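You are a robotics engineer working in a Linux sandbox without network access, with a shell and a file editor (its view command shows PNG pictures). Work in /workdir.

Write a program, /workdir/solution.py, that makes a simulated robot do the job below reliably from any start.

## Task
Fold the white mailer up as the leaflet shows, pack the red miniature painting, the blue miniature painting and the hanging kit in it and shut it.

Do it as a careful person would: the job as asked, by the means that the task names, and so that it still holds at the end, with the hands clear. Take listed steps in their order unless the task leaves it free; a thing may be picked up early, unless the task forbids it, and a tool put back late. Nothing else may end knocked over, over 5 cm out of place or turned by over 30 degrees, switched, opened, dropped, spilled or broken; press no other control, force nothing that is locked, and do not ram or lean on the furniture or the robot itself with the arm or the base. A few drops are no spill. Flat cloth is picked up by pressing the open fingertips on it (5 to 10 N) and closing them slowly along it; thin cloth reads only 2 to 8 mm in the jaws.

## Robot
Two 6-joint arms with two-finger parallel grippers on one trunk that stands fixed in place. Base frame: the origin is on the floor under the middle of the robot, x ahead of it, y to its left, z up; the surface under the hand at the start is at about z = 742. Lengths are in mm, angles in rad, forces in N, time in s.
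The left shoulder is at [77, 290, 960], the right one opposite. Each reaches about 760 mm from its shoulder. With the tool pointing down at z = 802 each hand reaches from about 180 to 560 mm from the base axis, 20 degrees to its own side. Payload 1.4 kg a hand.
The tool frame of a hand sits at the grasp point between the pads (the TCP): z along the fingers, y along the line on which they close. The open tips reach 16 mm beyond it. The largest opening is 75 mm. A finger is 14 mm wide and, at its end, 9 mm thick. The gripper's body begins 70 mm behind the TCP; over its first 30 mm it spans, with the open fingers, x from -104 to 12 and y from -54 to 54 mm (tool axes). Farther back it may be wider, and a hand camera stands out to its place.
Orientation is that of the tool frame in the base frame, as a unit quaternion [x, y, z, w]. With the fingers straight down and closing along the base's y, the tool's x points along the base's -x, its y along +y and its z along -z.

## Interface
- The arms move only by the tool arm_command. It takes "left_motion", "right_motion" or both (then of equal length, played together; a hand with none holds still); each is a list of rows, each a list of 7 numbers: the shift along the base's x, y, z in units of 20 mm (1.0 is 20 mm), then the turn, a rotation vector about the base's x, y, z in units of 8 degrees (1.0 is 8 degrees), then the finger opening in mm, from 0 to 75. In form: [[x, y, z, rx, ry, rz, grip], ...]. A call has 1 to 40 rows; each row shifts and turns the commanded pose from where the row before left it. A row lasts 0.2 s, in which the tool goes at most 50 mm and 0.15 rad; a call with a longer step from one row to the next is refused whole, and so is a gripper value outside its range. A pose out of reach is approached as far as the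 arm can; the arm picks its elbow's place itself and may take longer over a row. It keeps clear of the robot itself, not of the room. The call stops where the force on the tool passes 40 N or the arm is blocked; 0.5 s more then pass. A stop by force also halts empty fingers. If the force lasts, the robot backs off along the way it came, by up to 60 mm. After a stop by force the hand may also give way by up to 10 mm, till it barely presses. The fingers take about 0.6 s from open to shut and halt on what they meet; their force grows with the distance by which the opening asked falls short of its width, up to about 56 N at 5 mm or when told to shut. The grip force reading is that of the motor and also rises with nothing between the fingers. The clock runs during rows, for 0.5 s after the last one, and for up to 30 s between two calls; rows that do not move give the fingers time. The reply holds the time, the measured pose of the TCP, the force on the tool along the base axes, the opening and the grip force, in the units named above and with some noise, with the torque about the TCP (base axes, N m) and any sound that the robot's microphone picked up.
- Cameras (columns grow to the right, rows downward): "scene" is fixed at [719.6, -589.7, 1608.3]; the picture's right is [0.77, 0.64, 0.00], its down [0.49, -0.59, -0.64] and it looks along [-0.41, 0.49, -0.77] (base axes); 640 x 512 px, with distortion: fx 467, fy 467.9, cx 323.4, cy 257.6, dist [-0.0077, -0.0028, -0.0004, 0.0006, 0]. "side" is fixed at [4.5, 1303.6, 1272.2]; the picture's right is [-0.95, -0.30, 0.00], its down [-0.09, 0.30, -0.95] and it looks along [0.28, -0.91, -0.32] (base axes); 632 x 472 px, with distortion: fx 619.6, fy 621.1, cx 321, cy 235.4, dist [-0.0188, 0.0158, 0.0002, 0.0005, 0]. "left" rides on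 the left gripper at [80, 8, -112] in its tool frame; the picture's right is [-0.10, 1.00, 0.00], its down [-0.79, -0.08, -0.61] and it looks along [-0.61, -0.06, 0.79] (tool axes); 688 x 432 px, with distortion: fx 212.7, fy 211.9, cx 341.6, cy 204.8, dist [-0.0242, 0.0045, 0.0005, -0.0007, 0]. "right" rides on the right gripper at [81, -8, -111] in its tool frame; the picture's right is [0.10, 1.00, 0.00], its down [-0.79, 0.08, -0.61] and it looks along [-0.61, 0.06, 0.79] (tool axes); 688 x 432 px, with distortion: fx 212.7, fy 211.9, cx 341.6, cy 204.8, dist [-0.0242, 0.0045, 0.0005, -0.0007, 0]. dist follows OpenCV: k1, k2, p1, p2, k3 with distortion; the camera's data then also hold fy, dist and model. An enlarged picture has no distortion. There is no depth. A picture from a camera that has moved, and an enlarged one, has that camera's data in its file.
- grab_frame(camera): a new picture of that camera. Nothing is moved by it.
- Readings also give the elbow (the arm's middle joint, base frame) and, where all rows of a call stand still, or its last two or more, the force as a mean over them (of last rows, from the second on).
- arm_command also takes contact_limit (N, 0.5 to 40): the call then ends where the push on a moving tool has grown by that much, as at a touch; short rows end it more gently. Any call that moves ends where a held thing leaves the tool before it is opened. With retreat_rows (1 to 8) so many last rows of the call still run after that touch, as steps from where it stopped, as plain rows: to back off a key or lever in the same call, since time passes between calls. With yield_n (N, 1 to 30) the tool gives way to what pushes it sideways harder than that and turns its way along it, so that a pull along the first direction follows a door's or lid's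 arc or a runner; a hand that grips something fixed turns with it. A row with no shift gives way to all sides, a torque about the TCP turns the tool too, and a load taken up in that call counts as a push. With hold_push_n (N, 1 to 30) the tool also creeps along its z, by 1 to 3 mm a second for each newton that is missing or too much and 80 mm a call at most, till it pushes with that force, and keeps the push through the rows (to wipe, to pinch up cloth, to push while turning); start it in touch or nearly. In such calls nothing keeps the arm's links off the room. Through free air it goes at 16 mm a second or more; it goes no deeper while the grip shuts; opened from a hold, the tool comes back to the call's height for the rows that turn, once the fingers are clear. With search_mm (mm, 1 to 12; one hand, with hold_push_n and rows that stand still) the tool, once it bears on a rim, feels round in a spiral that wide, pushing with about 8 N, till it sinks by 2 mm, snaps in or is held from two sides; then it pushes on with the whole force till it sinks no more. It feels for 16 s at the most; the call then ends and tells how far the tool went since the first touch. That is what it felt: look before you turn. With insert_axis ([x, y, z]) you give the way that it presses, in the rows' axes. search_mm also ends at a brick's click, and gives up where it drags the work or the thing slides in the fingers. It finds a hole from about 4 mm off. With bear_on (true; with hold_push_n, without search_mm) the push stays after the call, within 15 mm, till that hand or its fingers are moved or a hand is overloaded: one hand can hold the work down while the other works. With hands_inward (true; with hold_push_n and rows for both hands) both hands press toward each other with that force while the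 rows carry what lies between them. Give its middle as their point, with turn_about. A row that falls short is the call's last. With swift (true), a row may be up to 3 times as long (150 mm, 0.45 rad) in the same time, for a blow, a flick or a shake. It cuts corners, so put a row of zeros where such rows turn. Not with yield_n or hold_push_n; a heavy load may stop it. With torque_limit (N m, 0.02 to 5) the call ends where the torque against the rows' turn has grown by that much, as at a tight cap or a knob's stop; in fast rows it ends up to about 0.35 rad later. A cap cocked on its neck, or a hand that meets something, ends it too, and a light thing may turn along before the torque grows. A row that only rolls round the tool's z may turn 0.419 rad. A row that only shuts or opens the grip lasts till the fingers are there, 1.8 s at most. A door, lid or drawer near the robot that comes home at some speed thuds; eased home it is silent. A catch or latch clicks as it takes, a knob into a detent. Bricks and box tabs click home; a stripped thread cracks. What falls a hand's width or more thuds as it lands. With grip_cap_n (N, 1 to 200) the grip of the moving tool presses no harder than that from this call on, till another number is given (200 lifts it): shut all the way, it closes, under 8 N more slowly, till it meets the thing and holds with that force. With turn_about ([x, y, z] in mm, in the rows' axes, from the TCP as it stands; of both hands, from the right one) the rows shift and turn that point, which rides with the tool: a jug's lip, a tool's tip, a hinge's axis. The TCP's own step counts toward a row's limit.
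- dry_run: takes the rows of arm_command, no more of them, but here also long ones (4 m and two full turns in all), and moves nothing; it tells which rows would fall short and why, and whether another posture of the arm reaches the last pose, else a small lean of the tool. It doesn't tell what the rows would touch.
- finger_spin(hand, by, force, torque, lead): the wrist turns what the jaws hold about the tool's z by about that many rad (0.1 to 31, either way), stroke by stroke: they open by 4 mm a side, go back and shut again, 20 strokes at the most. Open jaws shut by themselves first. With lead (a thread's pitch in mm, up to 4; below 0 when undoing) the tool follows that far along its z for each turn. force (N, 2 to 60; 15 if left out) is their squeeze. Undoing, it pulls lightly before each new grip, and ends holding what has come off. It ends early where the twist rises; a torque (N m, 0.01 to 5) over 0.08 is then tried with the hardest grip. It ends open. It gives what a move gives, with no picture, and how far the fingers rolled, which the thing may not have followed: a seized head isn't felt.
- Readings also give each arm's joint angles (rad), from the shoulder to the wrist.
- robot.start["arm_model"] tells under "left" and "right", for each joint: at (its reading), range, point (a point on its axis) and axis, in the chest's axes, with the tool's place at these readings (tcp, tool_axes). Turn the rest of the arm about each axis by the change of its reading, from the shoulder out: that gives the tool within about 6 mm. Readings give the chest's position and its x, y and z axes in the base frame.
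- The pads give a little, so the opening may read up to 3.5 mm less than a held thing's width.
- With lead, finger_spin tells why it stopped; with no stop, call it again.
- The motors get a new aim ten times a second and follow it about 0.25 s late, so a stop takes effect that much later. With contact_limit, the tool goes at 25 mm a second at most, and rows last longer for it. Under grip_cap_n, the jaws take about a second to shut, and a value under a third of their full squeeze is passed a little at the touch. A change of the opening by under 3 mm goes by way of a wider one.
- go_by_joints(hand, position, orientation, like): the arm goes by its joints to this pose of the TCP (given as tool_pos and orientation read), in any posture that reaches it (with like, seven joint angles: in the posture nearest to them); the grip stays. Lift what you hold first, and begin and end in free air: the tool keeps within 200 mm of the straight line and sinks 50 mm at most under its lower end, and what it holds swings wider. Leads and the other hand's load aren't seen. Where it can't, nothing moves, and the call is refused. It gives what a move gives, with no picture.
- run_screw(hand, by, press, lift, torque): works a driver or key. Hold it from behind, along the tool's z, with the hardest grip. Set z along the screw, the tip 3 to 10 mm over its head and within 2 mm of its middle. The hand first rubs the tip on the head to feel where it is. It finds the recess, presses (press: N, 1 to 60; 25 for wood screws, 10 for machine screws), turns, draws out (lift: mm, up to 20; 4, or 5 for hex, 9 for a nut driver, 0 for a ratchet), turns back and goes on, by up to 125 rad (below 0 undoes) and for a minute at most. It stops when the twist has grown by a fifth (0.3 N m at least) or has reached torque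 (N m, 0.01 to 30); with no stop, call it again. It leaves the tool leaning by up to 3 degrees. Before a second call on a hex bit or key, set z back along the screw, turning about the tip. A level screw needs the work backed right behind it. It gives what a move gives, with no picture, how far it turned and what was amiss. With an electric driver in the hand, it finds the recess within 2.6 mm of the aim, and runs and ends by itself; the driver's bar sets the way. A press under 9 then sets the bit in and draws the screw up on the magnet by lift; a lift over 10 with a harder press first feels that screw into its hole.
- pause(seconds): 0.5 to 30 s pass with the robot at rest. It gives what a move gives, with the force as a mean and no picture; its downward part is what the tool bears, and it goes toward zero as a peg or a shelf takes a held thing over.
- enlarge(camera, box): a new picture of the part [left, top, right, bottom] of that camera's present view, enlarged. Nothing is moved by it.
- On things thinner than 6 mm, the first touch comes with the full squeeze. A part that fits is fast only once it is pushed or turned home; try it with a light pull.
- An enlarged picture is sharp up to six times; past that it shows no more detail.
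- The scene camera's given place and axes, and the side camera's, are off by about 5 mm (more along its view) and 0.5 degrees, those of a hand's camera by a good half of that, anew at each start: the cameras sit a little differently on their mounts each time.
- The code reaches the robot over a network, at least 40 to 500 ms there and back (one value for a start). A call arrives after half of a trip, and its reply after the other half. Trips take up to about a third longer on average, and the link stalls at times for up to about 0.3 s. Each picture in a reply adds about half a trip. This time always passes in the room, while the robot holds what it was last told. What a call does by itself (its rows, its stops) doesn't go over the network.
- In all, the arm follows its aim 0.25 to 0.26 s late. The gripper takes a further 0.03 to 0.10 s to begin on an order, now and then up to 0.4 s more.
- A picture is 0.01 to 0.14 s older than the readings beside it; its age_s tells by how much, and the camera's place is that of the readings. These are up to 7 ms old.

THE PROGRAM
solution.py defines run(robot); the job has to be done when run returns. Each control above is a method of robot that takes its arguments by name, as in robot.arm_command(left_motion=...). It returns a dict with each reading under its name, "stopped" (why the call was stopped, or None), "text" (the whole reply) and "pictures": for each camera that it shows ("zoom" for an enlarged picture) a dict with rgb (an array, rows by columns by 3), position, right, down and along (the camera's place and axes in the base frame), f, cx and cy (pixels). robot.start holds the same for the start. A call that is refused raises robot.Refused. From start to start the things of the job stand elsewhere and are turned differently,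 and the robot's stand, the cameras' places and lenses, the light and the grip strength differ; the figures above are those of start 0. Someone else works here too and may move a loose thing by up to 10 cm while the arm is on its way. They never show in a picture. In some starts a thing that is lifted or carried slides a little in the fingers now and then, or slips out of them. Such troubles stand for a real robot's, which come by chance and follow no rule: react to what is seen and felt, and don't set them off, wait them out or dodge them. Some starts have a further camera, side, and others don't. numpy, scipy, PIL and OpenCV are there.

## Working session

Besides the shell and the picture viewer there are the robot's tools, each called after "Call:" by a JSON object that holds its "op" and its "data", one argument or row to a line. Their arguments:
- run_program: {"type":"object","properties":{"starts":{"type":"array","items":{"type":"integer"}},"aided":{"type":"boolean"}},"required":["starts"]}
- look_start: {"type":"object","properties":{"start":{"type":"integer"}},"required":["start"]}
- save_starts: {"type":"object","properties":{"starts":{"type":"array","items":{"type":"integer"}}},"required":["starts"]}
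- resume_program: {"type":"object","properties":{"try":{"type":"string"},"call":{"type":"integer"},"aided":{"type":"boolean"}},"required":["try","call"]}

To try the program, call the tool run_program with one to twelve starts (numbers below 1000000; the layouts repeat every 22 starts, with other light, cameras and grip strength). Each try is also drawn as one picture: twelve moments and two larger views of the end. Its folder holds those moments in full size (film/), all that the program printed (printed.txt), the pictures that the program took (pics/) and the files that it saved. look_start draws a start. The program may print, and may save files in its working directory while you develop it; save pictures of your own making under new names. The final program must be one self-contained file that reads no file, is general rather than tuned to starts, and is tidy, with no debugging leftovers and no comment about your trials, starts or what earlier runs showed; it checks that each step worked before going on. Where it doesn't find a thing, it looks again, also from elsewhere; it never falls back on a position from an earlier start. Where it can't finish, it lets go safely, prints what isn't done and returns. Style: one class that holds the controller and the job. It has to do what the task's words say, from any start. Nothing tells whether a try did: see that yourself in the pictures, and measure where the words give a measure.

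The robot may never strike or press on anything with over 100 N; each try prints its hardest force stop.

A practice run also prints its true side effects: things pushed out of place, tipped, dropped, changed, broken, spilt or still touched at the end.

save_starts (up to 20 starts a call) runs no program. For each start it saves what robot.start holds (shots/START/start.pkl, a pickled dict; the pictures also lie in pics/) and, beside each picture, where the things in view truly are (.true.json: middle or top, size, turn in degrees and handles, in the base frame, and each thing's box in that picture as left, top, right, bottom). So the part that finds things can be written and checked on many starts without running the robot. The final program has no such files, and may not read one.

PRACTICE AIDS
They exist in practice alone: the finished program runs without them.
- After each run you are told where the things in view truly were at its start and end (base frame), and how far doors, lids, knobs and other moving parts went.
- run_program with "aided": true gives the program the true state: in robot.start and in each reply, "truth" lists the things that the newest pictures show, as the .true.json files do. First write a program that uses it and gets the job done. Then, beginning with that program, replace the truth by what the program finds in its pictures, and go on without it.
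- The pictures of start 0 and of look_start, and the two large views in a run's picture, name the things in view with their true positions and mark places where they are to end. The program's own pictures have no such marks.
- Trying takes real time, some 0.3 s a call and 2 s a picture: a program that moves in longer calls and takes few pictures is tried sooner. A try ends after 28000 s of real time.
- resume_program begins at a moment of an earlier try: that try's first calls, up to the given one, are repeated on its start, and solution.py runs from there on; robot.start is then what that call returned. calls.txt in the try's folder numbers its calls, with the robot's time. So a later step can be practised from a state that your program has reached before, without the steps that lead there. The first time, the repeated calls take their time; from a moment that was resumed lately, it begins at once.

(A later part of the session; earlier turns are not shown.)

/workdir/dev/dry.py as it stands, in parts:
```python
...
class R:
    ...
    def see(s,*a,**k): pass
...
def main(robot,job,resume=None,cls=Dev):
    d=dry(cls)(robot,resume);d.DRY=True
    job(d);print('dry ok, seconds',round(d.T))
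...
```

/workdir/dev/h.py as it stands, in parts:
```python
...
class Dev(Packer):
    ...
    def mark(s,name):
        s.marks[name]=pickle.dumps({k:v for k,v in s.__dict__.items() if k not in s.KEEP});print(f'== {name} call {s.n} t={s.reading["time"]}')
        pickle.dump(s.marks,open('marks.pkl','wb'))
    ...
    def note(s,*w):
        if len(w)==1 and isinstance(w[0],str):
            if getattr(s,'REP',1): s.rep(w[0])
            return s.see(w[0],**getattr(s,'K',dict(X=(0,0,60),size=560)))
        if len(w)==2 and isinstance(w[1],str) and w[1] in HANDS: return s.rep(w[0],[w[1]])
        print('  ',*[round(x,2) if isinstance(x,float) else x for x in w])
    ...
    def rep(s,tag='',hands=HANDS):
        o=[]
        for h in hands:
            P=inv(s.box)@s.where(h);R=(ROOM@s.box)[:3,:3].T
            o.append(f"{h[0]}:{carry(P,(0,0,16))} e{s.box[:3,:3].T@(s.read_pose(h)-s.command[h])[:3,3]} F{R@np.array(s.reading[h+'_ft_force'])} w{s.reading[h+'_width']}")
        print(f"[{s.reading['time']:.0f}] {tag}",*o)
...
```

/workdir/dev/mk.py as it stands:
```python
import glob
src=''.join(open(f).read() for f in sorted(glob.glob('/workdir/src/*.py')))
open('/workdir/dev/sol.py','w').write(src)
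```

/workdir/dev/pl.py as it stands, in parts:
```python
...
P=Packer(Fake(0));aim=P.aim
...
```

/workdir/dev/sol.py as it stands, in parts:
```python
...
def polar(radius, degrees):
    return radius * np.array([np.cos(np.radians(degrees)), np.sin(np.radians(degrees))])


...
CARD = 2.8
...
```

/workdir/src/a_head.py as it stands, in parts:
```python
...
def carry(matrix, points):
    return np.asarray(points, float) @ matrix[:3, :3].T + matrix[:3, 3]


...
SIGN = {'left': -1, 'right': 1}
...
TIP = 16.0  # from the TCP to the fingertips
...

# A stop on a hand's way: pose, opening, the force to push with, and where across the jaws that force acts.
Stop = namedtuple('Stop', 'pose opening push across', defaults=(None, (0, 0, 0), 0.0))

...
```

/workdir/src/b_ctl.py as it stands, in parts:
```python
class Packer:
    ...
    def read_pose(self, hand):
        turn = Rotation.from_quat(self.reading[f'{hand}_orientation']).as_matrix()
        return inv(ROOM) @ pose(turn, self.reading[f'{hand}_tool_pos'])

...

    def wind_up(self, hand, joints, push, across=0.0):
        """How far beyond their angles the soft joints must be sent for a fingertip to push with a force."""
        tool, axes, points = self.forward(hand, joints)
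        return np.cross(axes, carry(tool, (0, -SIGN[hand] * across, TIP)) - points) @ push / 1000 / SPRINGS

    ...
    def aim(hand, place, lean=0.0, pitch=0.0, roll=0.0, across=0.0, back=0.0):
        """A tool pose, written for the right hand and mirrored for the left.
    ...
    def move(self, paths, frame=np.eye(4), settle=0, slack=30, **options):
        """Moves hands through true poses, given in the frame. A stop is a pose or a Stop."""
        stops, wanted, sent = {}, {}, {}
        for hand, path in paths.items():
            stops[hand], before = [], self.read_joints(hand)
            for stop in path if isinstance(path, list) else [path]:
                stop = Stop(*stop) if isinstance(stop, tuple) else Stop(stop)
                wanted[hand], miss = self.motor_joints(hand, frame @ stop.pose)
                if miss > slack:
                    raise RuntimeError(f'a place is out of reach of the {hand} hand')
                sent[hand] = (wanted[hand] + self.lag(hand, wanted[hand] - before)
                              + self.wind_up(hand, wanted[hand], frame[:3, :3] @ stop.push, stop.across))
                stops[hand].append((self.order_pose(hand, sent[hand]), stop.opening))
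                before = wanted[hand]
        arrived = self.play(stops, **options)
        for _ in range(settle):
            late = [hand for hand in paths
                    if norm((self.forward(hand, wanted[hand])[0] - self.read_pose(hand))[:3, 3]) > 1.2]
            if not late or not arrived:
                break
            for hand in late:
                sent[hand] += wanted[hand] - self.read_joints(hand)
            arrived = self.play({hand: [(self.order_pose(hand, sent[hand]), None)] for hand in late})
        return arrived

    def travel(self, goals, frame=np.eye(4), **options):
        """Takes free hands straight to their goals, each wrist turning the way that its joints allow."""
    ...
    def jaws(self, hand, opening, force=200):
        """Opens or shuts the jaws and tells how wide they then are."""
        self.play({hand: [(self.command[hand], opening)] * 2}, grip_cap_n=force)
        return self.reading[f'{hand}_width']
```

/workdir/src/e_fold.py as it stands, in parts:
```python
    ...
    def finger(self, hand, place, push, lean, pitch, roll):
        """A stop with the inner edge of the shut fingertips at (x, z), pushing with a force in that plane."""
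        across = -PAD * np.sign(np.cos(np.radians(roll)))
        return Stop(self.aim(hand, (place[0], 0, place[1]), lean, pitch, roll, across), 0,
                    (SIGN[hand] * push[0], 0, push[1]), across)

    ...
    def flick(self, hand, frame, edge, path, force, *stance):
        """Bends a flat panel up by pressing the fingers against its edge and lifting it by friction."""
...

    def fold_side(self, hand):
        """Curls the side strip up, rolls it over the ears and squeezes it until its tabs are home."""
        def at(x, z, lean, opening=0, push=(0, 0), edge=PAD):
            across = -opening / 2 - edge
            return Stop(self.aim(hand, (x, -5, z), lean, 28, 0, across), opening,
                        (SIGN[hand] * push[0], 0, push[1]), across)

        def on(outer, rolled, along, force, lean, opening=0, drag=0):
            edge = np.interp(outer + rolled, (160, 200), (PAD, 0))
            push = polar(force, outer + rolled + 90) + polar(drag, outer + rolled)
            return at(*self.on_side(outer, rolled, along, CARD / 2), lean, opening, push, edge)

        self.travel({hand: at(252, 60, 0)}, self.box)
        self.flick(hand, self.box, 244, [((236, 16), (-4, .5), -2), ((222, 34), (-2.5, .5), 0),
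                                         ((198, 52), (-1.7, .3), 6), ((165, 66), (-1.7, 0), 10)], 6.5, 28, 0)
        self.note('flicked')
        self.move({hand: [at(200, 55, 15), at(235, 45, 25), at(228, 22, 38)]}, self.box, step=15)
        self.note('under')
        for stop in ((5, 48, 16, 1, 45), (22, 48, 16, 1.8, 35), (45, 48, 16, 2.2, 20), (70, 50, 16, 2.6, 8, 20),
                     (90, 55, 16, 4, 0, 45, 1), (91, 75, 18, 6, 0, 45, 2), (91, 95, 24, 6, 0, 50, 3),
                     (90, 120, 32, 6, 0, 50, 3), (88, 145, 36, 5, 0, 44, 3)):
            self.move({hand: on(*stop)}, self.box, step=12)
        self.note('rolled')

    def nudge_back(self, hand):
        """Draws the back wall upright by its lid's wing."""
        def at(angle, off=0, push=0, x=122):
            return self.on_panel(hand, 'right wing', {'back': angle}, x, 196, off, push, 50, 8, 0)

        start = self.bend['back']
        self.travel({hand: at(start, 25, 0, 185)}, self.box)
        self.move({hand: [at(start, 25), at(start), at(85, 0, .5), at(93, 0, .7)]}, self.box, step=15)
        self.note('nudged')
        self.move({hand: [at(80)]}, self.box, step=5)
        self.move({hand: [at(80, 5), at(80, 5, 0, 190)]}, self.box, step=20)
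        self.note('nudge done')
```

```bash
cd /workdir; python3 - <<'E'
s=open('src/a_head.py').read()
s=s.replace("""# A stop on a hand's way: pose, opening, the force to push with, and where across the jaws that force acts.
Stop = namedtuple('Stop', 'pose opening push across', defaults=(None, (0, 0, 0), 0.0))""","""# A stop on a hand's way: pose, opening, the force to push with, and where that force acts
# (how far across the jaws, and how far behind the fingertips).
Stop = namedtuple('Stop', 'pose opening push across behind', defaults=(None, (0, 0, 0), 0.0, 0.0))""")
open('src/a_head.py','w').write(s)
s=open('src/b_ctl.py').read()
s=s.replace("def wind_up(self, hand, joints, push, across=0.0):","def wind_up(self, hand, joints, push, across, behind):")
s=s.replace("(0, -SIGN[hand] * across, TIP))","(0, -SIGN[hand] * across, TIP - behind))")
s=s.replace("frame[:3, :3] @ stop.push, stop.across))","frame[:3, :3] @ stop.push, stop.across, stop.behind))")
open('src/b_ctl.py','w').write(s)
s=open('dev/h.py').read()
s=s.replace('''{carry(P,(0,0,16))} e{s.box[:3,:3].T@(s.read_pose(h)-s.command[h])[:3,3]} F''','''{carry(P,(0,0,16))} l{np.degrees(np.arctan2(-SIGN[h]*P[0,2],-P[2,2])):.0f} p{np.degrees(np.arcsin(P[1,2])):.0f} F''')
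open('dev/h.py','w').write(s)
E
cat > solution.py <<'E'
import sys; sys.path.insert(0,'/workdir/dev')
from h import *
def run(robot): main(robot,job,('057_start16','rolled'))
def job(d):
    d.K=dict(X=(90,0,50),size=260);d.cams=['scene','side'];hand='right'
    A=lambda z,y=20,x=90,p=40:d.aim(hand,(x,y,z),0,p)
    d.move({hand:[(A(36,0,p=30),34),(A(32,10),26),(A(28),18),(A(24),14)]},d.box,step=5,grip_cap_n=200);d.note('down')
    for f in (4,12,22,30,36):
        d.move({hand:Stop(A(16),None,(0,0,-f),0,92)},d.box,step=4);d.note(f'push {f}')
    d.see('s',cam='scene',X=(90,0,50),size=260)
    d.jaws(hand,10);d.note('10')
    d.move({hand:A(22)},d.box,step=8);d.note('off')
    for o in (50,):
        d.jaws(hand,o);d.note(f'open {o}')
    d.move({hand:A(110,0)},d.box);d.note('done');d.see('s',cam='scene',X=(90,0,50),size=260)
E
cd dev; python3 mk.py; python3 dry.py
```

```text
dry ok, seconds 26
```

Call:
{"op": "resume_program", "data": {
  "try": "057_start16",
  "call": 259,
  "aided": true
}}

```text
start 16: the program ran to its end; ended at 558 s after 25 calls; force stops 0; side effects: art mailer front is still touched; picture: runs/060_start16/film.png
truly, at the start (base frame, mm): white mailer middle [402.0, -49.0, 743.0], turned -135.0 degrees; red miniature painting middle [449.0, 318.0, 750.0], turned -33.0 degrees; white mailer inside top [405.0, -52.0, 745.0], turned -135.0 degrees; blue miniature painting middle [315.0, 251.0, 750.0], turned 2.0 degrees; hanging kit middle [384.0, -348.0, 750.0], turned 81.0 degrees; white mailer right outer wall middle [310.0, -140.0, 743.0], turned to -0.0 degrees (shut 90.0, open 0.0); white mailer right wall top middle [281.0, -168.0, 743.0], turned to 0.0 degrees (shut 90.0, open 0.0); white mailer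 right front ear middle [256.0, -64.0, 743.0], turned to -0.0 degrees (shut 90.0, open 0.0); white mailer right inner wall middle [253.0, -195.0, 743.0], turned to 0.0 degrees (shut 90.0, open 0.0); white mailer right back ear middle [384.0, -195.0, 743.0], turned to 0.0 degrees (shut 90.0, open 0.0); white mailer left front ear middle [420.0, 97.0, 743.0], turned to -0.0 degrees (shut 90.0, open 0.0); white mailer front wall middle [337.0, 17.0, 743.0], turned to 0.0 degrees (shut 90.0, open 0.0); white mailer back wall middle [468.0, -115.0, 743.0], turned to -0.0 degrees (shut 90.0, open 0.0); white mailer left wall top middle [523.0, 70.0, 743.0], turned to 0.0 degrees (shut 90.0, open 0.0); white mailer right lid wing middle [453.0, -256.0, 743.0], turned to 0.0 degrees (shut 90.0, open 0.0); white mailer left outer wall middle [495.0, 42.0, 743.0], turned to -0.0 degrees (shut 90.0, open 0.0)
truly, at the end (base frame, mm): white mailer middle [406.0, -28.0, 744.0], turned -91.0 degrees; red miniature painting middle [360.0, 397.0, 750.0], turned -20.0 degrees; white mailer inside top [410.0, -28.0, 745.0], turned -91.0 degrees; blue miniature painting middle [478.0, 397.0, 750.0], turned -20.0 degrees; hanging kit middle [351.0, -540.0, 750.0], turned 19.0 degrees; white mailer right inner wall middle [404.0, -132.0, 818.0], turned to 74.7 degrees (shut 90.0, open 0.0); white mailer left front ear middle [345.0, 89.0, 778.0], turned to -5.8 degrees (shut 90.0, open 0.0); white mailer front wall middle [345.0, -26.0, 780.0], turned to 82.6 degrees (shut 90.0, open 0.0); white mailer right lid wing middle [466.0, -138.0, 872.0], turned to 1.4 degrees (shut 90.0, open 0.0); white mailer right wall top middle [403.0, -167.0, 805.0], turned to 38.6 degrees (shut 90.0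, open 0.0); white mailer right front ear middle [368.0, -118.0, 783.0], turned to 86.9 degrees (shut 90.0, open 0.0); white mailer right back ear middle [438.0, -119.0, 781.0], turned to 89.5 degrees (shut 90.0, open 0.0); white mailer right outer wall middle [404.0, -144.0, 773.0], turned to 51.5 degrees (shut 90.0, open 0.0); white mailer left outer wall middle [409.0, 102.0, 744.0], turned to 0.2 degrees (shut 90.0, open 0.0); white mailer lid middle [469.0, -29.0, 872.0], turned to 1.1 degrees (shut 90.0, open 0.0); white mailer left wall top middle [410.0, 142.0, 744.0], turned to 0.5 degrees (shut 90.0, open 0.0)
truly, parts that move: white mailer right outer wall turns from 90 (shut) to 0 (open) degrees: -0 at the start, -0 to 90.4 on the way, 51.5 at the end; white mailer right wall top turns from 90 (shut) to 0 (open) degrees: 0 at the start, 0 to 69.8 on the way, 38.6 at the end; white mailer right front ear turns from 90 (shut) to 0 (open) degrees: -0 at the start, -0 to 90 on the way, 86.9 at the end; white mailer right inner wall turns from 90 (shut) to 0 (open) degrees: 0 at the start, 0 to 134.3 on the way, 74.7 at the end; white mailer right back ear turns from 90 (shut) to 0 (open) degrees: 0 at the start, 0 to 91.5 on the way, 89.5 at the end; white mailer left front ear turns from 90 (shut) to 0 (open) degrees: -0 at the start, -5.9 to -0 on the way, -5.8 at the end; white mailer front wall turns from 90 (shut) to 0 (open) degrees: 0 at the start, 0 to 83.5 on the way, 82.6 at the end; white mailer back wall turns from 90 (shut) to 0 (open) degrees: -0 at the start, -0 to 88.1 on the way, 87.4 at the end
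```

```bash
cd /workdir; ./w r 0,2,5,6,10,11 3 560
```

```text
/workdir/runs/060_start16
resumed rolled 259 [np.float64(0.1), np.float64(0.4)]
 !! 260 stopped in row 13 (right hand): the held thing left the tool; the commanded pose is now the measured one []
[528] down r:[86.9 15.2 24.1] l1 p39 F[-1. -1.2 2.1] w14.5
 #0 down ro=90 rt=50 rfe=90 ri=123 rbe=90 lfe=-6 F=83 B=88 rw=1 | dM [-3.1 2.9 1. ] 
[530] push 4 r:[87.5 18.6 15.8] l1 p40 F[-0.1 -3. 2.3] w14.2
 #1 push 4 ro=90 rt=53 rfe=90 ri=122 rbe=90 lfe=-6 F=83 B=88 rw=1 | dM [-3.1 2.9 1. ] 
 !! 265 stopped in row 1 (right hand): the held thing left the tool; the commanded pose is now the measured one []
[535] push 12 r:[89.4 12.8 8.4] l1 p38 F[-0.8 0.1 8. ] w14.1
 #2 push 12 ro=90 rt=55 rfe=90 ri=121 rbe=90 lfe=-6 F=83 B=88 rw=1 | dM [-1. 1. 1.] 
[539] push 22 r:[90. 11. 5.3] l1 p38 F[-1.3 0.3 12.6] w14.1
 #3 push 22 ro=90 rt=68 rfe=90 ri=108 rbe=90 lfe=-6 F=83 B=88 rw=1 | dM [-1. 1. 1.] 
[542] push 30 r:[91.6 7.2 2. ] l0 p37 F[-0.2 1.5 19.3] w14.2
 #4 push 30 ro=90 rt=70 rfe=90 ri=107 rbe=90 lfe=-6 F=83 B=88 rw=1 | dM [-1. 1. 1.] 
[544] push 36 r:[92.8 5.5 -1.8] l0 p37 F[-1.7 0.6 22.7] w14.2
 #5 push 36 ro=90 rt=70 rfe=90 ri=106 rbe=90 lfe=-6 F=82 B=88 rw=1 | dM [-1. 1. -0.] 
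 #6 s ro=90 rt=70 rfe=90 ri=106 rbe=90 lfe=-6 F=82 B=88 rw=1 | dM [-1. 1. -0.] 
[547] 10 r:[93.3 5.9 -0.4] l-0 p37 F[-1.6 3.2 24.7] w11.1
 #7 10 ro=90 rt=70 rfe=90 ri=109 rbe=90 lfe=-6 F=82 B=88 rw=1 | dM [-1. 1. -0.] 
 !! 277 stopped in row 13 (right hand): the held thing left the tool; the commanded pose is now the measured one []
[553] off r:[95.5 10.9 14.5] l-1 p38 F[-2. 1.2 -4.5] w10.1
 #8 off ro=90 rt=61 rfe=90 ri=118 rbe=90 lfe=-6 F=83 B=87 rw=1 | dM [ 2. -2. -0.] 
[555] open 50 r:[92.6 14.7 17.7] l-0 p39 F[-1.1 1. -1.7] w50.0
 #9 open 50 ro=89 rt=54 rfe=89 ri=107 rbe=90 lfe=-6 F=83 B=87 rw=1 | dM [ 2. -2. -0.] 
[557] done r:[ 92.3 -3. 108.8] l-1 p39 F[ 1.1 -1.6 -2.1] w49.8
 #10 done ro=52 rt=39 rfe=87 ri=75 rbe=90 lfe=-6 F=83 rw=1 L=1 | dM [ 3.1 -2.9 -0. ] 
 #11 s ro=52 rt=39 rfe=87 ri=75 rbe=90 lfe=-6 F=83 rw=1 L=1 | dM [ 3.1 -2.9 -0. ] 
```

View /tmp/v.png

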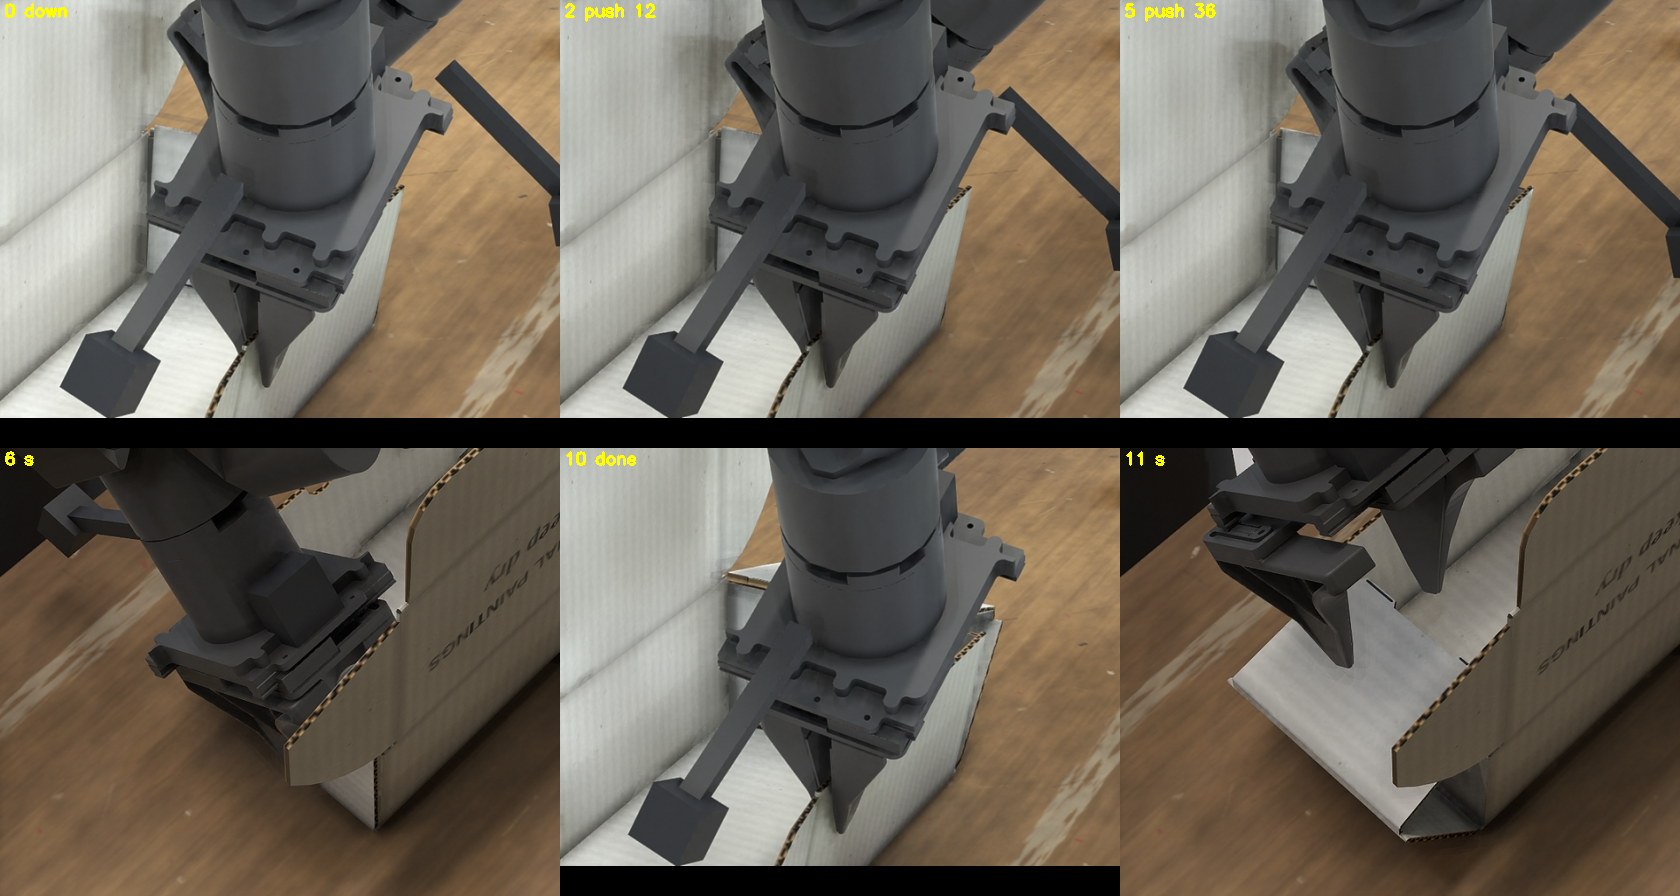

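```bash
cd /workdir; cat > solution.py <<'E'
import sys; sys.path.insert(0,'/workdir/dev')
from h import *
def run(robot): main(robot,job,('057_start16','rolled'))
def job(d):
    d.K=dict(X=(90,0,50),size=260);d.cams=['scene'];hand='right'
    A=lambda z,y=34,x=90,p=50:d.aim(hand,(x,y,z),0,p)
    d.move({hand:[(A(40,0,p=34),34),(A(38,12,p=44),26),(A(36,25),18),(A(32),13)]},d.box,step=5,grip_cap_n=200);d.note('down')
    for f in (4,12,20,28,34):
        d.move({hand:Stop(A(22),None,(0,0,-f),0,92)},d.box,step=4);d.note(f'push {f}')
    d.jaws(hand,10);d.note('10')
    d.move({hand:A(30)},d.box,step=8);d.note('off')
    for o in (50,):
        d.jaws(hand,o);d.note(f'open {o}')
    d.move({hand:A(110,0)},d.box);d.note('done')
E
cd dev; python3 mk.py; python3 dry.py
```

```text
dry ok, seconds 27
```

Call:
{"op": "resume_program", "data": {
  "try": "057_start16",
  "call": 259,
  "aided": true
}}

```text
start 16: the program ran to its end; ended at 556 s after 23 calls; force stops 0; side effects: art mailer front is still touched; picture: runs/061_start16/film.png
truly, at the start (base frame, mm): white mailer middle [402.0, -49.0, 743.0], turned -135.0 degrees; red miniature painting middle [449.0, 318.0, 750.0], turned -33.0 degrees; white mailer inside top [405.0, -52.0, 745.0], turned -135.0 degrees; blue miniature painting middle [315.0, 251.0, 750.0], turned 2.0 degrees; hanging kit middle [384.0, -348.0, 750.0], turned 81.0 degrees; white mailer right outer wall middle [310.0, -140.0, 743.0], turned to -0.0 degrees (shut 90.0, open 0.0); white mailer right wall top middle [281.0, -168.0, 743.0], turned to 0.0 degrees (shut 90.0, open 0.0); white mailer right front ear middle [256.0, -64.0, 743.0], turned to -0.0 degrees (shut 90.0, open 0.0); white mailer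 right inner wall middle [253.0, -195.0, 743.0], turned to 0.0 degrees (shut 90.0, open 0.0); white mailer right back ear middle [384.0, -195.0, 743.0], turned to 0.0 degrees (shut 90.0, open 0.0); white mailer left front ear middle [420.0, 97.0, 743.0], turned to -0.0 degrees (shut 90.0, open 0.0); white mailer front wall middle [337.0, 17.0, 743.0], turned to 0.0 degrees (shut 90.0, open 0.0); white mailer back wall middle [468.0, -115.0, 743.0], turned to -0.0 degrees (shut 90.0, open 0.0); white mailer left wall top middle [523.0, 70.0, 743.0], turned to 0.0 degrees (shut 90.0, open 0.0); white mailer right lid wing middle [453.0, -256.0, 743.0], turned to 0.0 degrees (shut 90.0, open 0.0); white mailer left outer wall middle [495.0, 42.0, 743.0], turned to -0.0 degrees (shut 90.0, open 0.0)
truly, at the end (base frame, mm): white mailer middle [421.0, -24.0, 746.0], turned -89.0 degrees; red miniature painting middle [360.0, 397.0, 750.0], turned -20.0 degrees; white mailer inside top [425.0, -23.0, 747.0], turned -89.0 degrees; blue miniature painting middle [478.0, 397.0, 750.0], turned -20.0 degrees; hanging kit middle [351.0, -540.0, 750.0], turned 19.0 degrees; white mailer right inner wall middle [424.0, -127.0, 821.0], turned to 75.3 degrees (shut 90.0, open 0.0); white mailer left front ear middle [356.0, 91.0, 780.0], turned to -5.8 degrees (shut 90.0, open 0.0); white mailer front wall middle [359.0, -24.0, 783.0], turned to 80.1 degrees (shut 90.0, open 0.0); white mailer right front ear middle [385.0, -115.0, 787.0], turned to 86.2 degrees (shut 90.0, open 0.0); white mailer right wall top middle [424.0, -162.0, 808.0], turned to 36.5 degrees (shut 90.0, open 0.0); white mailer right outer wall middle [423.0, -139.0, 776.0], turned to 51.5 degrees (shut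 90.0, open 0.0); white mailer right lid wing middle [487.0, -130.0, 873.0], turned to 1.4 degrees (shut 90.0, open 0.0); white mailer right back ear middle [456.0, -113.0, 783.0], turned to 89.5 degrees (shut 90.0, open 0.0); white mailer left outer wall middle [420.0, 106.0, 745.0], turned to 0.8 degrees (shut 90.0, open 0.0); white mailer lid middle [487.0, -21.0, 872.0], turned to 1.1 degrees (shut 90.0, open 0.0); white mailer left wall top middle [420.0, 146.0, 745.0], turned to 0.5 degrees (shut 90.0, open 0.0)
truly, parts that move: white mailer right outer wall turns from 90 (shut) to 0 (open) degrees: -0 at the start, -0 to 90.4 on the way, 51.5 at the end; white mailer right wall top turns from 90 (shut) to 0 (open) degrees: 0 at the start, 0 to 69.4 on the way, 36.5 at the end; white mailer right front ear turns from 90 (shut) to 0 (open) degrees: -0 at the start, -0 to 90.8 on the way, 86.2 at the end; white mailer right inner wall turns from 90 (shut) to 0 (open) degrees: 0 at the start, 0 to 134.3 on the way, 75.3 at the end; white mailer right back ear turns from 90 (shut) to 0 (open) degrees: 0 at the start, 0 to 91.5 on the way, 89.5 at the end; white mailer left front ear turns from 90 (shut) to 0 (open) degrees: -0 at the start, -5.9 to -0 on the way, -5.8 at the end; white mailer front wall turns from 90 (shut) to 0 (open) degrees: 0 at the start, 0 to 83 on the way, 80.1 at the end; white mailer back wall turns from 90 (shut) to 0 (open) degrees: -0 at the start, -0 to 88.1 on the way, 87.2 at the end
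```

```bash
cd /workdir; ./w r 0,2,5,9 4 450
```

```text
/workdir/runs/061_start16
resumed rolled 259 [np.float64(0.1), np.float64(0.4)]
 !! 260 stopped in row 14 (right hand): the held thing left the tool; the commanded pose is now the measured one []
 !! 261 stopped in row 8 (right hand): the held thing left the tool; the commanded pose is now the measured one []
[529] down r:[84.2 27.7 30. ] l3 p49 F[ 0.2 -3.7 1.5] w13.4
 #0 down ro=90 rt=52 rfe=90 ri=122 rbe=90 lfe=-6 F=83 B=88 rw=1 | dM [-6.2 9.9 2. ] tilt1
[532] push 4 r:[85.5 29.9 20.7] l2 p49 F[-0.1 -2.3 4. ] w13.1
 #1 push 4 ro=90 rt=55 rfe=90 ri=121 rbe=90 lfe=-6 F=83 B=88 rw=1 | dM [-7.2 10.9 2. ] tilt1
[535] push 12 r:[85.6 29.4 17.6] l2 p49 F[-0.8 -1.1 8.2] w12.8
 #2 push 12 ro=90 rt=60 rfe=90 ri=118 rbe=90 lfe=-6 F=82 B=88 rw=1 | dM [-6.2 10.9 2. ] tilt1
[539] push 20 r:[86.4 27.2 14.7] l2 p48 F[-1.3 -0.1 14.1] w12.8
 #3 push 20 ro=90 rt=67 rfe=90 ri=110 rbe=90 lfe=-6 F=82 B=88 rw=1 | dM [-6.2 10.9 2. ] tilt1
[542] push 28 r:[88.4 23. 10.7] l1 p47 F[-0.5 0.2 21.4] w12.9
 #4 push 28 ro=90 rt=69 rfe=90 ri=109 rbe=90 lfe=-6 F=82 B=88 rw=1 | dM [-6.2 10.9 2. ] tilt1
 !! 272 stopped in row 7 (right hand): the arm was blocked; the commanded pose is now the measured one []
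[545] push 34 r:[81.5 33.1 21.1] l3 p50 F[-0.4 0.3 3.7] w12.9
 #5 push 34 ro=90 rt=66 rfe=91 ri=111 rbe=90 lfe=-6 F=82 B=88 rw=1 | dM [-8.2 13.9 2. ] tilt1
[548] 10 r:[82.2 32.5 20.2] l3 p50 F[ 0.9 -0.8 3.6] w10.2
 #6 10 ro=90 rt=66 rfe=90 ri=114 rbe=90 lfe=-6 F=82 B=88 rw=1 | dM [-8.2 13.9 2. ] tilt1
 !! 276 stopped in row 2 (right hand): the held thing left the tool; the commanded pose is now the measured one []
[551] off r:[90.7 28.2 24.4] l0 p48 F[-0.3 -0.4 -3.3] w9.7
 #7 off ro=90 rt=64 rfe=90 ri=116 rbe=90 lfe=-6 F=82 B=88 rw=1 | dM [-1.2 11. 2. ] tilt1
[553] open 50 r:[91.2 28.8 24.7] l0 p49 F[-0.7 -0.9 -1.9] w50.1
 #8 open 50 ro=89 rt=54 rfe=89 ri=108 rbe=90 lfe=-6 F=80 B=87 rw=1 | dM [-3.2 12.9 2. ] tilt1
[555] done r:[ 92.2 -1.1 108.7] l-0 p50 F[-3.1 4.4 -3.9] w49.8
 #9 done ro=52 rt=36 rfe=86 ri=75 rbe=90 lfe=-6 F=80 rw=1 L=1 | dM [-1.2 12. 2. ] tilt1
```

```bash
cd /workdir; cat > solution.py <<'E'
import sys; sys.path.insert(0,'/workdir/dev')
from h import *
def run(robot): main(robot,job,('057_start16','rolled'))
def job(d):
    d.K=dict(X=(90,0,50),size=260);d.cams=['scene'];hand='right'
    A=lambda z,y=30,x=90,p=48:d.aim(hand,(x,y,z),0,p)
    d.move({hand:[(A(40,0,p=34),44),(A(38,12,p=44),44),(A(34,25),40),(A(28),30),(A(24),20),(A(22),15)]},d.box,step=5,grip_cap_n=200);d.note('down')
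    d.move({hand:Stop(A(18),None,(0,0,-5),0,92)},d.box,step=4);d.note(f'push 5')
    d.jaws(hand,0,15);d.note('15')
    for f in (14,22,30):
        d.move({hand:Stop(A(18),None,(0,0,-f),0,92)},d.box,step=4);d.note(f'push {f}')
    d.jaws(hand,1,40);d.note('40')
    d.jaws(hand,12);d.note('12')
    d.move({hand:A(24)},d.box,step=8);d.note('off')
    for o in (50,):
        d.jaws(hand,o);d.note(f'open {o}')
    d.move({hand:A(110,0)},d.box);d.note('done')
E
cd dev; python3 mk.py; python3 dry.py
```

```text
dry ok, seconds 27
```

Call:
{"op": "resume_program", "data": {
  "try": "057_start16",
  "call": 259,
  "aided": true
}}

```text
start 16: the program ran to its end; ended at 560 s after 25 calls; force stops 0; side effects: art mailer front is still touched; picture: runs/062_start16/film.png
truly, at the start (base frame, mm): white mailer middle [402.0, -49.0, 743.0], turned -135.0 degrees; red miniature painting middle [449.0, 318.0, 750.0], turned -33.0 degrees; white mailer inside top [405.0, -52.0, 745.0], turned -135.0 degrees; blue miniature painting middle [315.0, 251.0, 750.0], turned 2.0 degrees; hanging kit middle [384.0, -348.0, 750.0], turned 81.0 degrees; white mailer right outer wall middle [310.0, -140.0, 743.0], turned to -0.0 degrees (shut 90.0, open 0.0); white mailer right wall top middle [281.0, -168.0, 743.0], turned to 0.0 degrees (shut 90.0, open 0.0); white mailer right front ear middle [256.0, -64.0, 743.0], turned to -0.0 degrees (shut 90.0, open 0.0); white mailer right inner wall middle [253.0, -195.0, 743.0], turned to 0.0 degrees (shut 90.0, open 0.0); white mailer right back ear middle [384.0, -195.0, 743.0], turned to 0.0 degrees (shut 90.0, open 0.0); white mailer left front ear middle [420.0, 97.0, 743.0], turned to -0.0 degrees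 (shut 90.0, open 0.0); white mailer front wall middle [337.0, 17.0, 743.0], turned to 0.0 degrees (shut 90.0, open 0.0); white mailer back wall middle [468.0, -115.0, 743.0], turned to -0.0 degrees (shut 90.0, open 0.0); white mailer left wall top middle [523.0, 70.0, 743.0], turned to 0.0 degrees (shut 90.0, open 0.0); white mailer right lid wing middle [453.0, -256.0, 743.0], turned to 0.0 degrees (shut 90.0, open 0.0); white mailer left outer wall middle [495.0, 42.0, 743.0], turned to -0.0 degrees (shut 90.0, open 0.0)
truly, at the end (base frame, mm): white mailer middle [409.0, -25.0, 744.0], turned -91.0 degrees; red miniature painting middle [360.0, 397.0, 750.0], turned -20.0 degrees; white mailer inside top [413.0, -25.0, 745.0], turned -91.0 degrees; blue miniature painting middle [478.0, 397.0, 750.0], turned -20.0 degrees; hanging kit middle [351.0, -540.0, 750.0], turned 19.0 degrees; white mailer right inner wall middle [407.0, -129.0, 818.0], turned to 76.1 degrees (shut 90.0, open 0.0); white mailer left front ear middle [347.0, 92.0, 778.0], turned to -5.8 degrees (shut 90.0, open 0.0); white mailer front wall middle [348.0, -24.0, 780.0], turned to 82.6 degrees (shut 90.0, open 0.0); white mailer right wall top middle [406.0, -163.0, 805.0], turned to 37.2 degrees (shut 90.0, open 0.0); white mailer right lid wing middle [469.0, -135.0, 872.0], turned to 1.4 degrees (shut 90.0, open 0.0); white mailer right front ear middle [371.0, -115.0, 782.0], turned to 86.5 degrees (shut 90.0, open 0.0); white mailer right outer wall middle [407.0, -141.0, 773.0], turned to 51.5 degrees (shut 90.0, open 0.0); white mailer right back ear middle [440.0, -115.0, 781.0], turned to 89.5 degrees (shut 90.0, open 0.0); white mailer left outer wall middle [411.0, 105.0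, 744.0], turned to 0.2 degrees (shut 90.0, open 0.0); white mailer lid middle [471.0, -25.0, 872.0], turned to 0.9 degrees (shut 90.0, open 0.0); white mailer left wall top middle [412.0, 145.0, 744.0], turned to 0.5 degrees (shut 90.0, open 0.0)
truly, parts that move: white mailer right outer wall turns from 90 (shut) to 0 (open) degrees: -0 at the start, -0 to 90.4 on the way, 51.5 at the end; white mailer right wall top turns from 90 (shut) to 0 (open) degrees: 0 at the start, 0 to 69.4 on the way, 37.2 at the end; white mailer right front ear turns from 90 (shut) to 0 (open) degrees: -0 at the start, -0 to 90 on the way, 86.5 at the end; white mailer right inner wall turns from 90 (shut) to 0 (open) degrees: 0 at the start, 0 to 134.3 on the way, 76.1 at the end; white mailer right back ear turns from 90 (shut) to 0 (open) degrees: 0 at the start, 0 to 91.5 on the way, 89.5 at the end; white mailer left front ear turns from 90 (shut) to 0 (open) degrees: -0 at the start, -5.9 to -0 on the way, -5.8 at the end; white mailer front wall turns from 90 (shut) to 0 (open) degrees: 0 at the start, 0 to 83 on the way, 82.6 at the end; white mailer back wall turns from 90 (shut) to 0 (open) degrees: -0 at the start, -0 to 88.1 on the way, 87.8 at the end
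```

```bash
cd /workdir; ./w r 0,2,5,9 4 450
```

```text
/workdir/runs/062_start16
resumed rolled 259 [np.float64(0.1), np.float64(0.4)]
 !! 260 stopped in row 20 (right hand): the held thing left the tool; the commanded pose is now the measured one []
 !! 261 stopped in row 2 (right hand): the held thing left the tool; the commanded pose is now the measured one []
[529] down r:[87.1 30.5 26.4] l1 p49 F[ 0.2 -3.8 3.8] w15.3
 #0 down ro=90 rt=49 rfe=90 ri=123 rbe=90 lfe=-6 F=83 B=88 rw=1 L=1 | dM [-2. 1. 1.] 
 !! 264 stopped in row 5 (right hand): the held thing left the tool; the commanded pose is now the measured one []
[534] push 5 r:[87.2 31.3 21.3] l1 p48 F[-0.8 -2.2 5.4] w15.0
 #1 push 5 ro=90 rt=51 rfe=90 ri=122 rbe=90 lfe=-6 F=83 B=88 rw=1 | dM [-2. 1. 1.] 
[536] 15 r:[89. 30.6 20.9] l0 p48 F[0.4 1.2 2.8] w8.9
 #2 15 ro=90 rt=58 rfe=90 ri=122 rbe=90 lfe=-6 F=83 B=88 rw=1 | dM [-2. 1. -0.] 
[539] push 14 r:[89.4 29.4 19.1] l1 p48 F[ 0.4 1.1 12.6] w8.5
 #3 push 14 ro=90 rt=59 rfe=90 ri=120 rbe=90 lfe=-6 F=83 B=88 rw=1 | dM [-2. 1. -0.] 
[543] push 22 r:[89.6 27.3 16.8] l1 p48 F[ 2.2 -1.5 21.4] w8.5
 #4 push 22 ro=90 rt=60 rfe=90 ri=120 rbe=90 lfe=-6 F=83 B=88 rw=1 | dM [-2. 1. -0.] 
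[546] push 30 r:[92.1 23.2 10.9] l0 p47 F[ 3.8 -3.7 25.6] w8.5
 #5 push 30 ro=90 rt=61 rfe=90 ri=119 rbe=90 lfe=-6 F=83 B=88 rw=1 | dM [-2. 1. -0.] 
[548] 40 r:[92.2 23.1 10.7] l0 p47 F[ 3. -4.6 26.4] w8.5
 #6 40 ro=90 rt=61 rfe=90 ri=119 rbe=90 lfe=-6 F=83 B=88 rw=1 | dM [-2. 1. -0.] 
[549] 12 r:[92.2 22.4 7.5] l-0 p46 F[ 0.8 0.3 22.7] w12.6
 #7 12 ro=90 rt=69 rfe=90 ri=109 rbe=90 lfe=-6 F=83 B=88 rw=1 | dM [-2. 1. -0.] 
[556] off r:[89.7 27.6 23.2] l0 p47 F[-4. 3.7 -0.4] w12.2
 #8 off ro=90 rt=58 rfe=90 ri=118 rbe=90 lfe=-6 F=83 B=88 rw=1 | dM [-1. -0. -0.] 
[558] open 50 r:[89. 29.7 24.6] l0 p47 F[-0.9 -0.7 -1. ] w49.9
 #9 open 50 ro=89 rt=52 rfe=89 ri=107 rbe=90 lfe=-6 F=83 B=88 rw=1 | dM [-1. -0. -0.] 
[560] done r:[ 91.6 -0.9 108.6] l-0 p47 F[ 0.2 1.4 -3.4] w49.9
 #10 done ro=52 rt=37 rfe=86 ri=76 rbe=90 lfe=-6 F=83 rw=1 | dM [ 0. 0. -0.] 
```

```bash
cd /workdir; python3 - <<'E'
s=open('src/e_fold.py').read()
a=s.index("    def fold_side");b=s.index("    def nudge_back")
s=s[:a]+'''    def raise_side(self, hand):
        """Stands the side strip up and breaks the crease on top of its outer wall."""
        hinge = np.array([93.5, CARD / 2])

        def at(radius, angle, lean, normal, axial):
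            return hinge + polar(radius, angle), polar(normal, angle + 90) - polar(axial, angle), lean

        self.travel({hand: self.finger(hand, (252, 60), (0, 0), 0, 28, 0)}, self.box)
        self.flick(hand, self.box, 244, [at(150, 10, 0, 1.2, 3.5), at(149, 22, 5, 1.8, 3), at(147, 42, 22, .8, 1.5)],
                   4.5, 28, 0)
        self.note('flicked')
        for stop in ((130, 55, 30, 1, .5), (110, 72, 28, 1.4, 0), (104, 88, 25, 2, 0), (104, 89, 25, 5, 1),
                     (104, 92, 25, 8, 2), (104, 95, 25, 11, 3)):
            self.move({hand: self.finger(hand, *at(*stop), 28, 0)}, self.box, step=12)
            self.note(f'side {stop}')

'''+s[a:]
open('src/e_fold.py','w').write(s)
E
cat > solution.py <<'E'
import sys; sys.path.insert(0,'/workdir/dev')
from h import *
def run(robot): main(robot,job,('056_start16','nudged'))
def job(d):
    d.K=dict(X=(120,0,70),size=340);d.cams=['scene'];hand='right'
    d.jaws(hand,0)
    d.raise_side('right');d.mark('raised')
E
cd dev; python3 mk.py; python3 dry.py
```

```text
dry ok, seconds 23
```

Call:
{"op": "resume_program", "data": {
  "try": "056_start16",
  "call": 241,
  "aided": true
}}

```text
start 16: the program ran to its end; ended at 518 s after 20 calls; force stops 0; side effects: art mailer front is still touched; picture: runs/063_start16/film.png
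truly, at the start (base frame, mm): white mailer middle [402.0, -49.0, 743.0], turned -135.0 degrees; red miniature painting middle [449.0, 318.0, 750.0], turned -33.0 degrees; white mailer inside top [405.0, -52.0, 745.0], turned -135.0 degrees; blue miniature painting middle [315.0, 251.0, 750.0], turned 2.0 degrees; hanging kit middle [384.0, -348.0, 750.0], turned 81.0 degrees; white mailer right outer wall middle [310.0, -140.0, 743.0], turned to -0.0 degrees (shut 90.0, open 0.0); white mailer right wall top middle [281.0, -168.0, 743.0], turned to 0.0 degrees (shut 90.0, open 0.0); white mailer right front ear middle [256.0, -64.0, 743.0], turned to -0.0 degrees (shut 90.0, open 0.0); white mailer right inner wall middle [253.0, -195.0, 743.0], turned to 0.0 degrees (shut 90.0, open 0.0); white mailer right back ear middle [384.0, -195.0, 743.0], turned to 0.0 degrees (shut 90.0, open 0.0); white mailer left front ear middle [420.0, 97.0, 743.0], turned to -0.0 degrees (shut 90.0, open 0.0); white mailer front wall middle [337.0, 17.0, 743.0], turned to 0.0 degrees (shut 90.0, open 0.0); white mailer back wall middle [468.0, -115.0, 743.0], turned to -0.0 degrees (shut 90.0, open 0.0); white mailer left wall top middle [523.0, 70.0, 743.0], turned to 0.0 degrees (shut 90.0, open 0.0); white mailer right lid wing middle [453.0, -256.0, 743.0], turned to 0.0 degrees (shut 90.0, open 0.0); white mailer left outer wall middle [495.0, 42.0, 743.0], turned to -0.0 degrees (shut 90.0, open 0.0)
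truly, at the end (base frame, mm): white mailer middle [408.0, -24.0, 744.0], turned -91.0 degrees; red miniature painting middle [360.0, 397.0, 750.0], turned -20.0 degrees; white mailer inside top [412.0, -24.0, 745.0], turned -91.0 degrees; blue miniature painting middle [478.0, 397.0, 750.0], turned -20.0 degrees; hanging kit middle [351.0, -540.0, 750.0], turned 19.0 degrees; white mailer left front ear middle [346.0, 92.0, 778.0], turned to -5.9 degrees (shut 90.0, open 0.0); white mailer front wall middle [347.0, -23.0, 779.0], turned to 82.8 degrees (shut 90.0, open 0.0); white mailer right front ear middle [371.0, -111.0, 781.0], turned to 95.6 degrees (shut 90.0, open 0.0); white mailer right lid wing middle [464.0, -134.0, 871.0], turned to 1.4 degrees (shut 90.0, open 0.0); white mailer lid middle [466.0, -25.0, 871.0], turned to 1.3 degrees (shut 90.0, open 0.0); white mailer right back ear middle [439.0, -112.0, 779.0], turned to 95.8 degrees (shut 90.0, open 0.0); white mailer left outer wall middle [410.0, 106.0, 744.0], turned to 0.0 degrees (shut 90.0, open 0.0); white mailer back wall middle [465.0, -25.0, 780.0], turned to 88.8 degrees (shut 90.0, open 0.0); white mailer left wall top middle [410.0, 146.0, 744.0], turned to 0.5 degrees (shut 90.0, open 0.0); white mailer left back ear middle [473.0, 89.0, 779.0], turned to -14.0 degrees (shut 90.0, open 0.0); white mailer right outer wall middle [406.0, -154.0, 745.0], turned to 3.0 degrees (shut 90.0, open 0.0)
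truly, parts that move: white mailer right outer wall turns from 90 (shut) to 0 (open) degrees: -0 at the start, -0 to 3 on the way, 3 at the end; white mailer right wall top turns from 90 (shut) to 0 (open) degrees: 0 at the start, 0 to 2.6 on the way, 2.6 at the end; white mailer right front ear turns from 90 (shut) to 0 (open) degrees: -0 at the start, -0 to 95.6 on the way, 95.6 at the end; white mailer right inner wall turns from 90 (shut) to 0 (open) degrees: 0 at the start, -1.6 to 0 on the way, -1.6 at the end; white mailer right back ear turns from 90 (shut) to 0 (open) degrees: 0 at the start, 0 to 95.8 on the way, 95.8 at the end; white mailer left front ear turns from 90 (shut) to 0 (open) degrees: -0 at the start, -5.9 to -0 on the way, -5.9 at the end; white mailer front wall turns from 90 (shut) to 0 (open) degrees: 0 at the start, 0 to 82.8 on the way, 82.8 at the end; white mailer back wall turns from 90 (shut) to 0 (open) degrees: -0 at the start, -0 to 88.9 on the way, 88.8 at the end
```

```bash
cd /workdir; ./w b all 4 400
```

```text
/workdir/runs/063_start16
resumed nudged 241 [np.float64(0.0), np.float64(0.2)]
[506] flicked l:[-57.1 -65.3 43.7] l34 p6 F[-0.3 -1.1 7.3] w2.6 r:[203.5 -2.7 96.9] l24 p27 F[-1. -0. -1.5] w0.0
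 #0 flicked ro=3 rt=3 rfe=96 ri=-2 lfe=-6 F=83 B=89 rw=1 lbe=-14 | dM [-1. -1. -0.] 
[508] side (130, 55, 30, 1, 0.5) l:[-57.1 -65.3 43.7] l34 p6 F[-0.3 -1.4 6.8] w2.6 r:[170.8 -0.2 107.4] l31 p28 F[0.7 0.3 1.6] w0.0
 #1 side (130, 55, 30, 1, 0.5) ro=3 rt=3 rfe=96 ri=-2 rbe=96 lfe=-6 F=83 rw=1 lbe=-14 | dM [-1. -1. -0.] 
[510] side (110, 72, 28, 1.4, 0) l:[-57.1 -65.3 43.7] l34 p6 F[-0.4 -0.1 6.5] w2.6 r:[127.8 0.4 106.2] l30 p28 F[ 1.3 -4.9 -0.1] w0.0
 #2 side (110, 72, 28, 1.4, 0) ro=3 rt=3 rfe=96 ri=-2 rbe=96 lfe=-6 F=83 rw=1 lbe=-14 | dM [-1. -1. -0.] 
[512] side (104, 88, 25, 2, 0) l:[-57.2 -65.3 43.7] l34 p6 F[ 0. -1.2 6.9] w2.6 r:[ 95.9 -1.6 106. ] l28 p28 F[0.7 0.2 0.4] w0.0
 #3 side (104, 88, 25, 2, 0) ro=3 rt=3 rfe=96 rbe=96 lfe=-6 F=83 rw=1 L=1 lbe=-14 | dM [-1. -1. -0.] 
[514] side (104, 89, 25, 5, 1) l:[-57.2 -65.3 43.7] l34 p6 F[ 0.3 -0.7 7. ] w2.6 r:[ 85. -4.1 108.7] l30 p27 F[0.8 2.2 0.6] w0.0
 #4 side (104, 89, 25, 5, 1) ro=3 rfe=96 rbe=96 lfe=-6 F=83 B=89 rw=1 L=1 lbe=-14 | dM [-1. -1. -0.] 
[516] side (104, 92, 25, 8, 2) l:[-57.2 -65.2 43.7] l34 p6 F[ 0. -0.2 6.7] w2.6 r:[ 70.3 -10.7 108.6] l32 p25 F[ 2. -7.7 -0.1] w0.0
 #5 side (104, 92, 25, 8, 2) ro=3 rfe=96 rbe=96 lfe=-6 F=83 B=89 rw=1 L=1 lbe=-14 | dM [-1. -1. -0.] 
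[518] side (104, 95, 25, 11, 3) l:[-57.2 -65.3 43.7] l34 p6 F[ 0.6 -1.5 6.5] w2.6 r:[ 56.3 -17.2 109.3] l34 p24 F[ 0. -1.8 -0.8] w0.0
 #6 side (104, 95, 25, 11, 3) ro=3 rfe=96 rbe=96 lfe=-6 F=83 B=89 rw=1 L=1 lbe=-14 | dM [-1. -1. -0.] 
== raised call 261 t=517.6
```

```bash
cd /workdir; python3 - <<'E'
s=open('src/e_fold.py').read()
a=s.index("        self.flick(hand, self.box, 244, [at(150");b=s.index("    def fold_side")
s=s[:a]+'''        self.flick(hand, self.box, 244, [at(149, 7, 2, 1, 6)], 6.5, 28, 0)
        self.note('flicked')
        for stop in ((147, 13, 16, 1.3, 4.5), (145, 22, 30, 1.8, 2.5), (142, 38, 35, .8, 1),
                     (130, 55, 32, 1, .5), (110, 72, 28, 1.4, 0), (104, 88, 25, 2, 0), (104, 89, 25, 5, 1),
                     (104, 92, 25, 8, 2), (104, 95, 25, 11, 3)):
            self.move({hand: self.finger(hand, *at(*stop), 28, 0)}, self.box, step=8, turn=.08)
            self.note(f'side {stop}')

'''+s[b:]
open('src/e_fold.py','w').write(s)
E
cd dev; python3 mk.py; python3 dry.py
```

```text
dry ok, seconds 26
```

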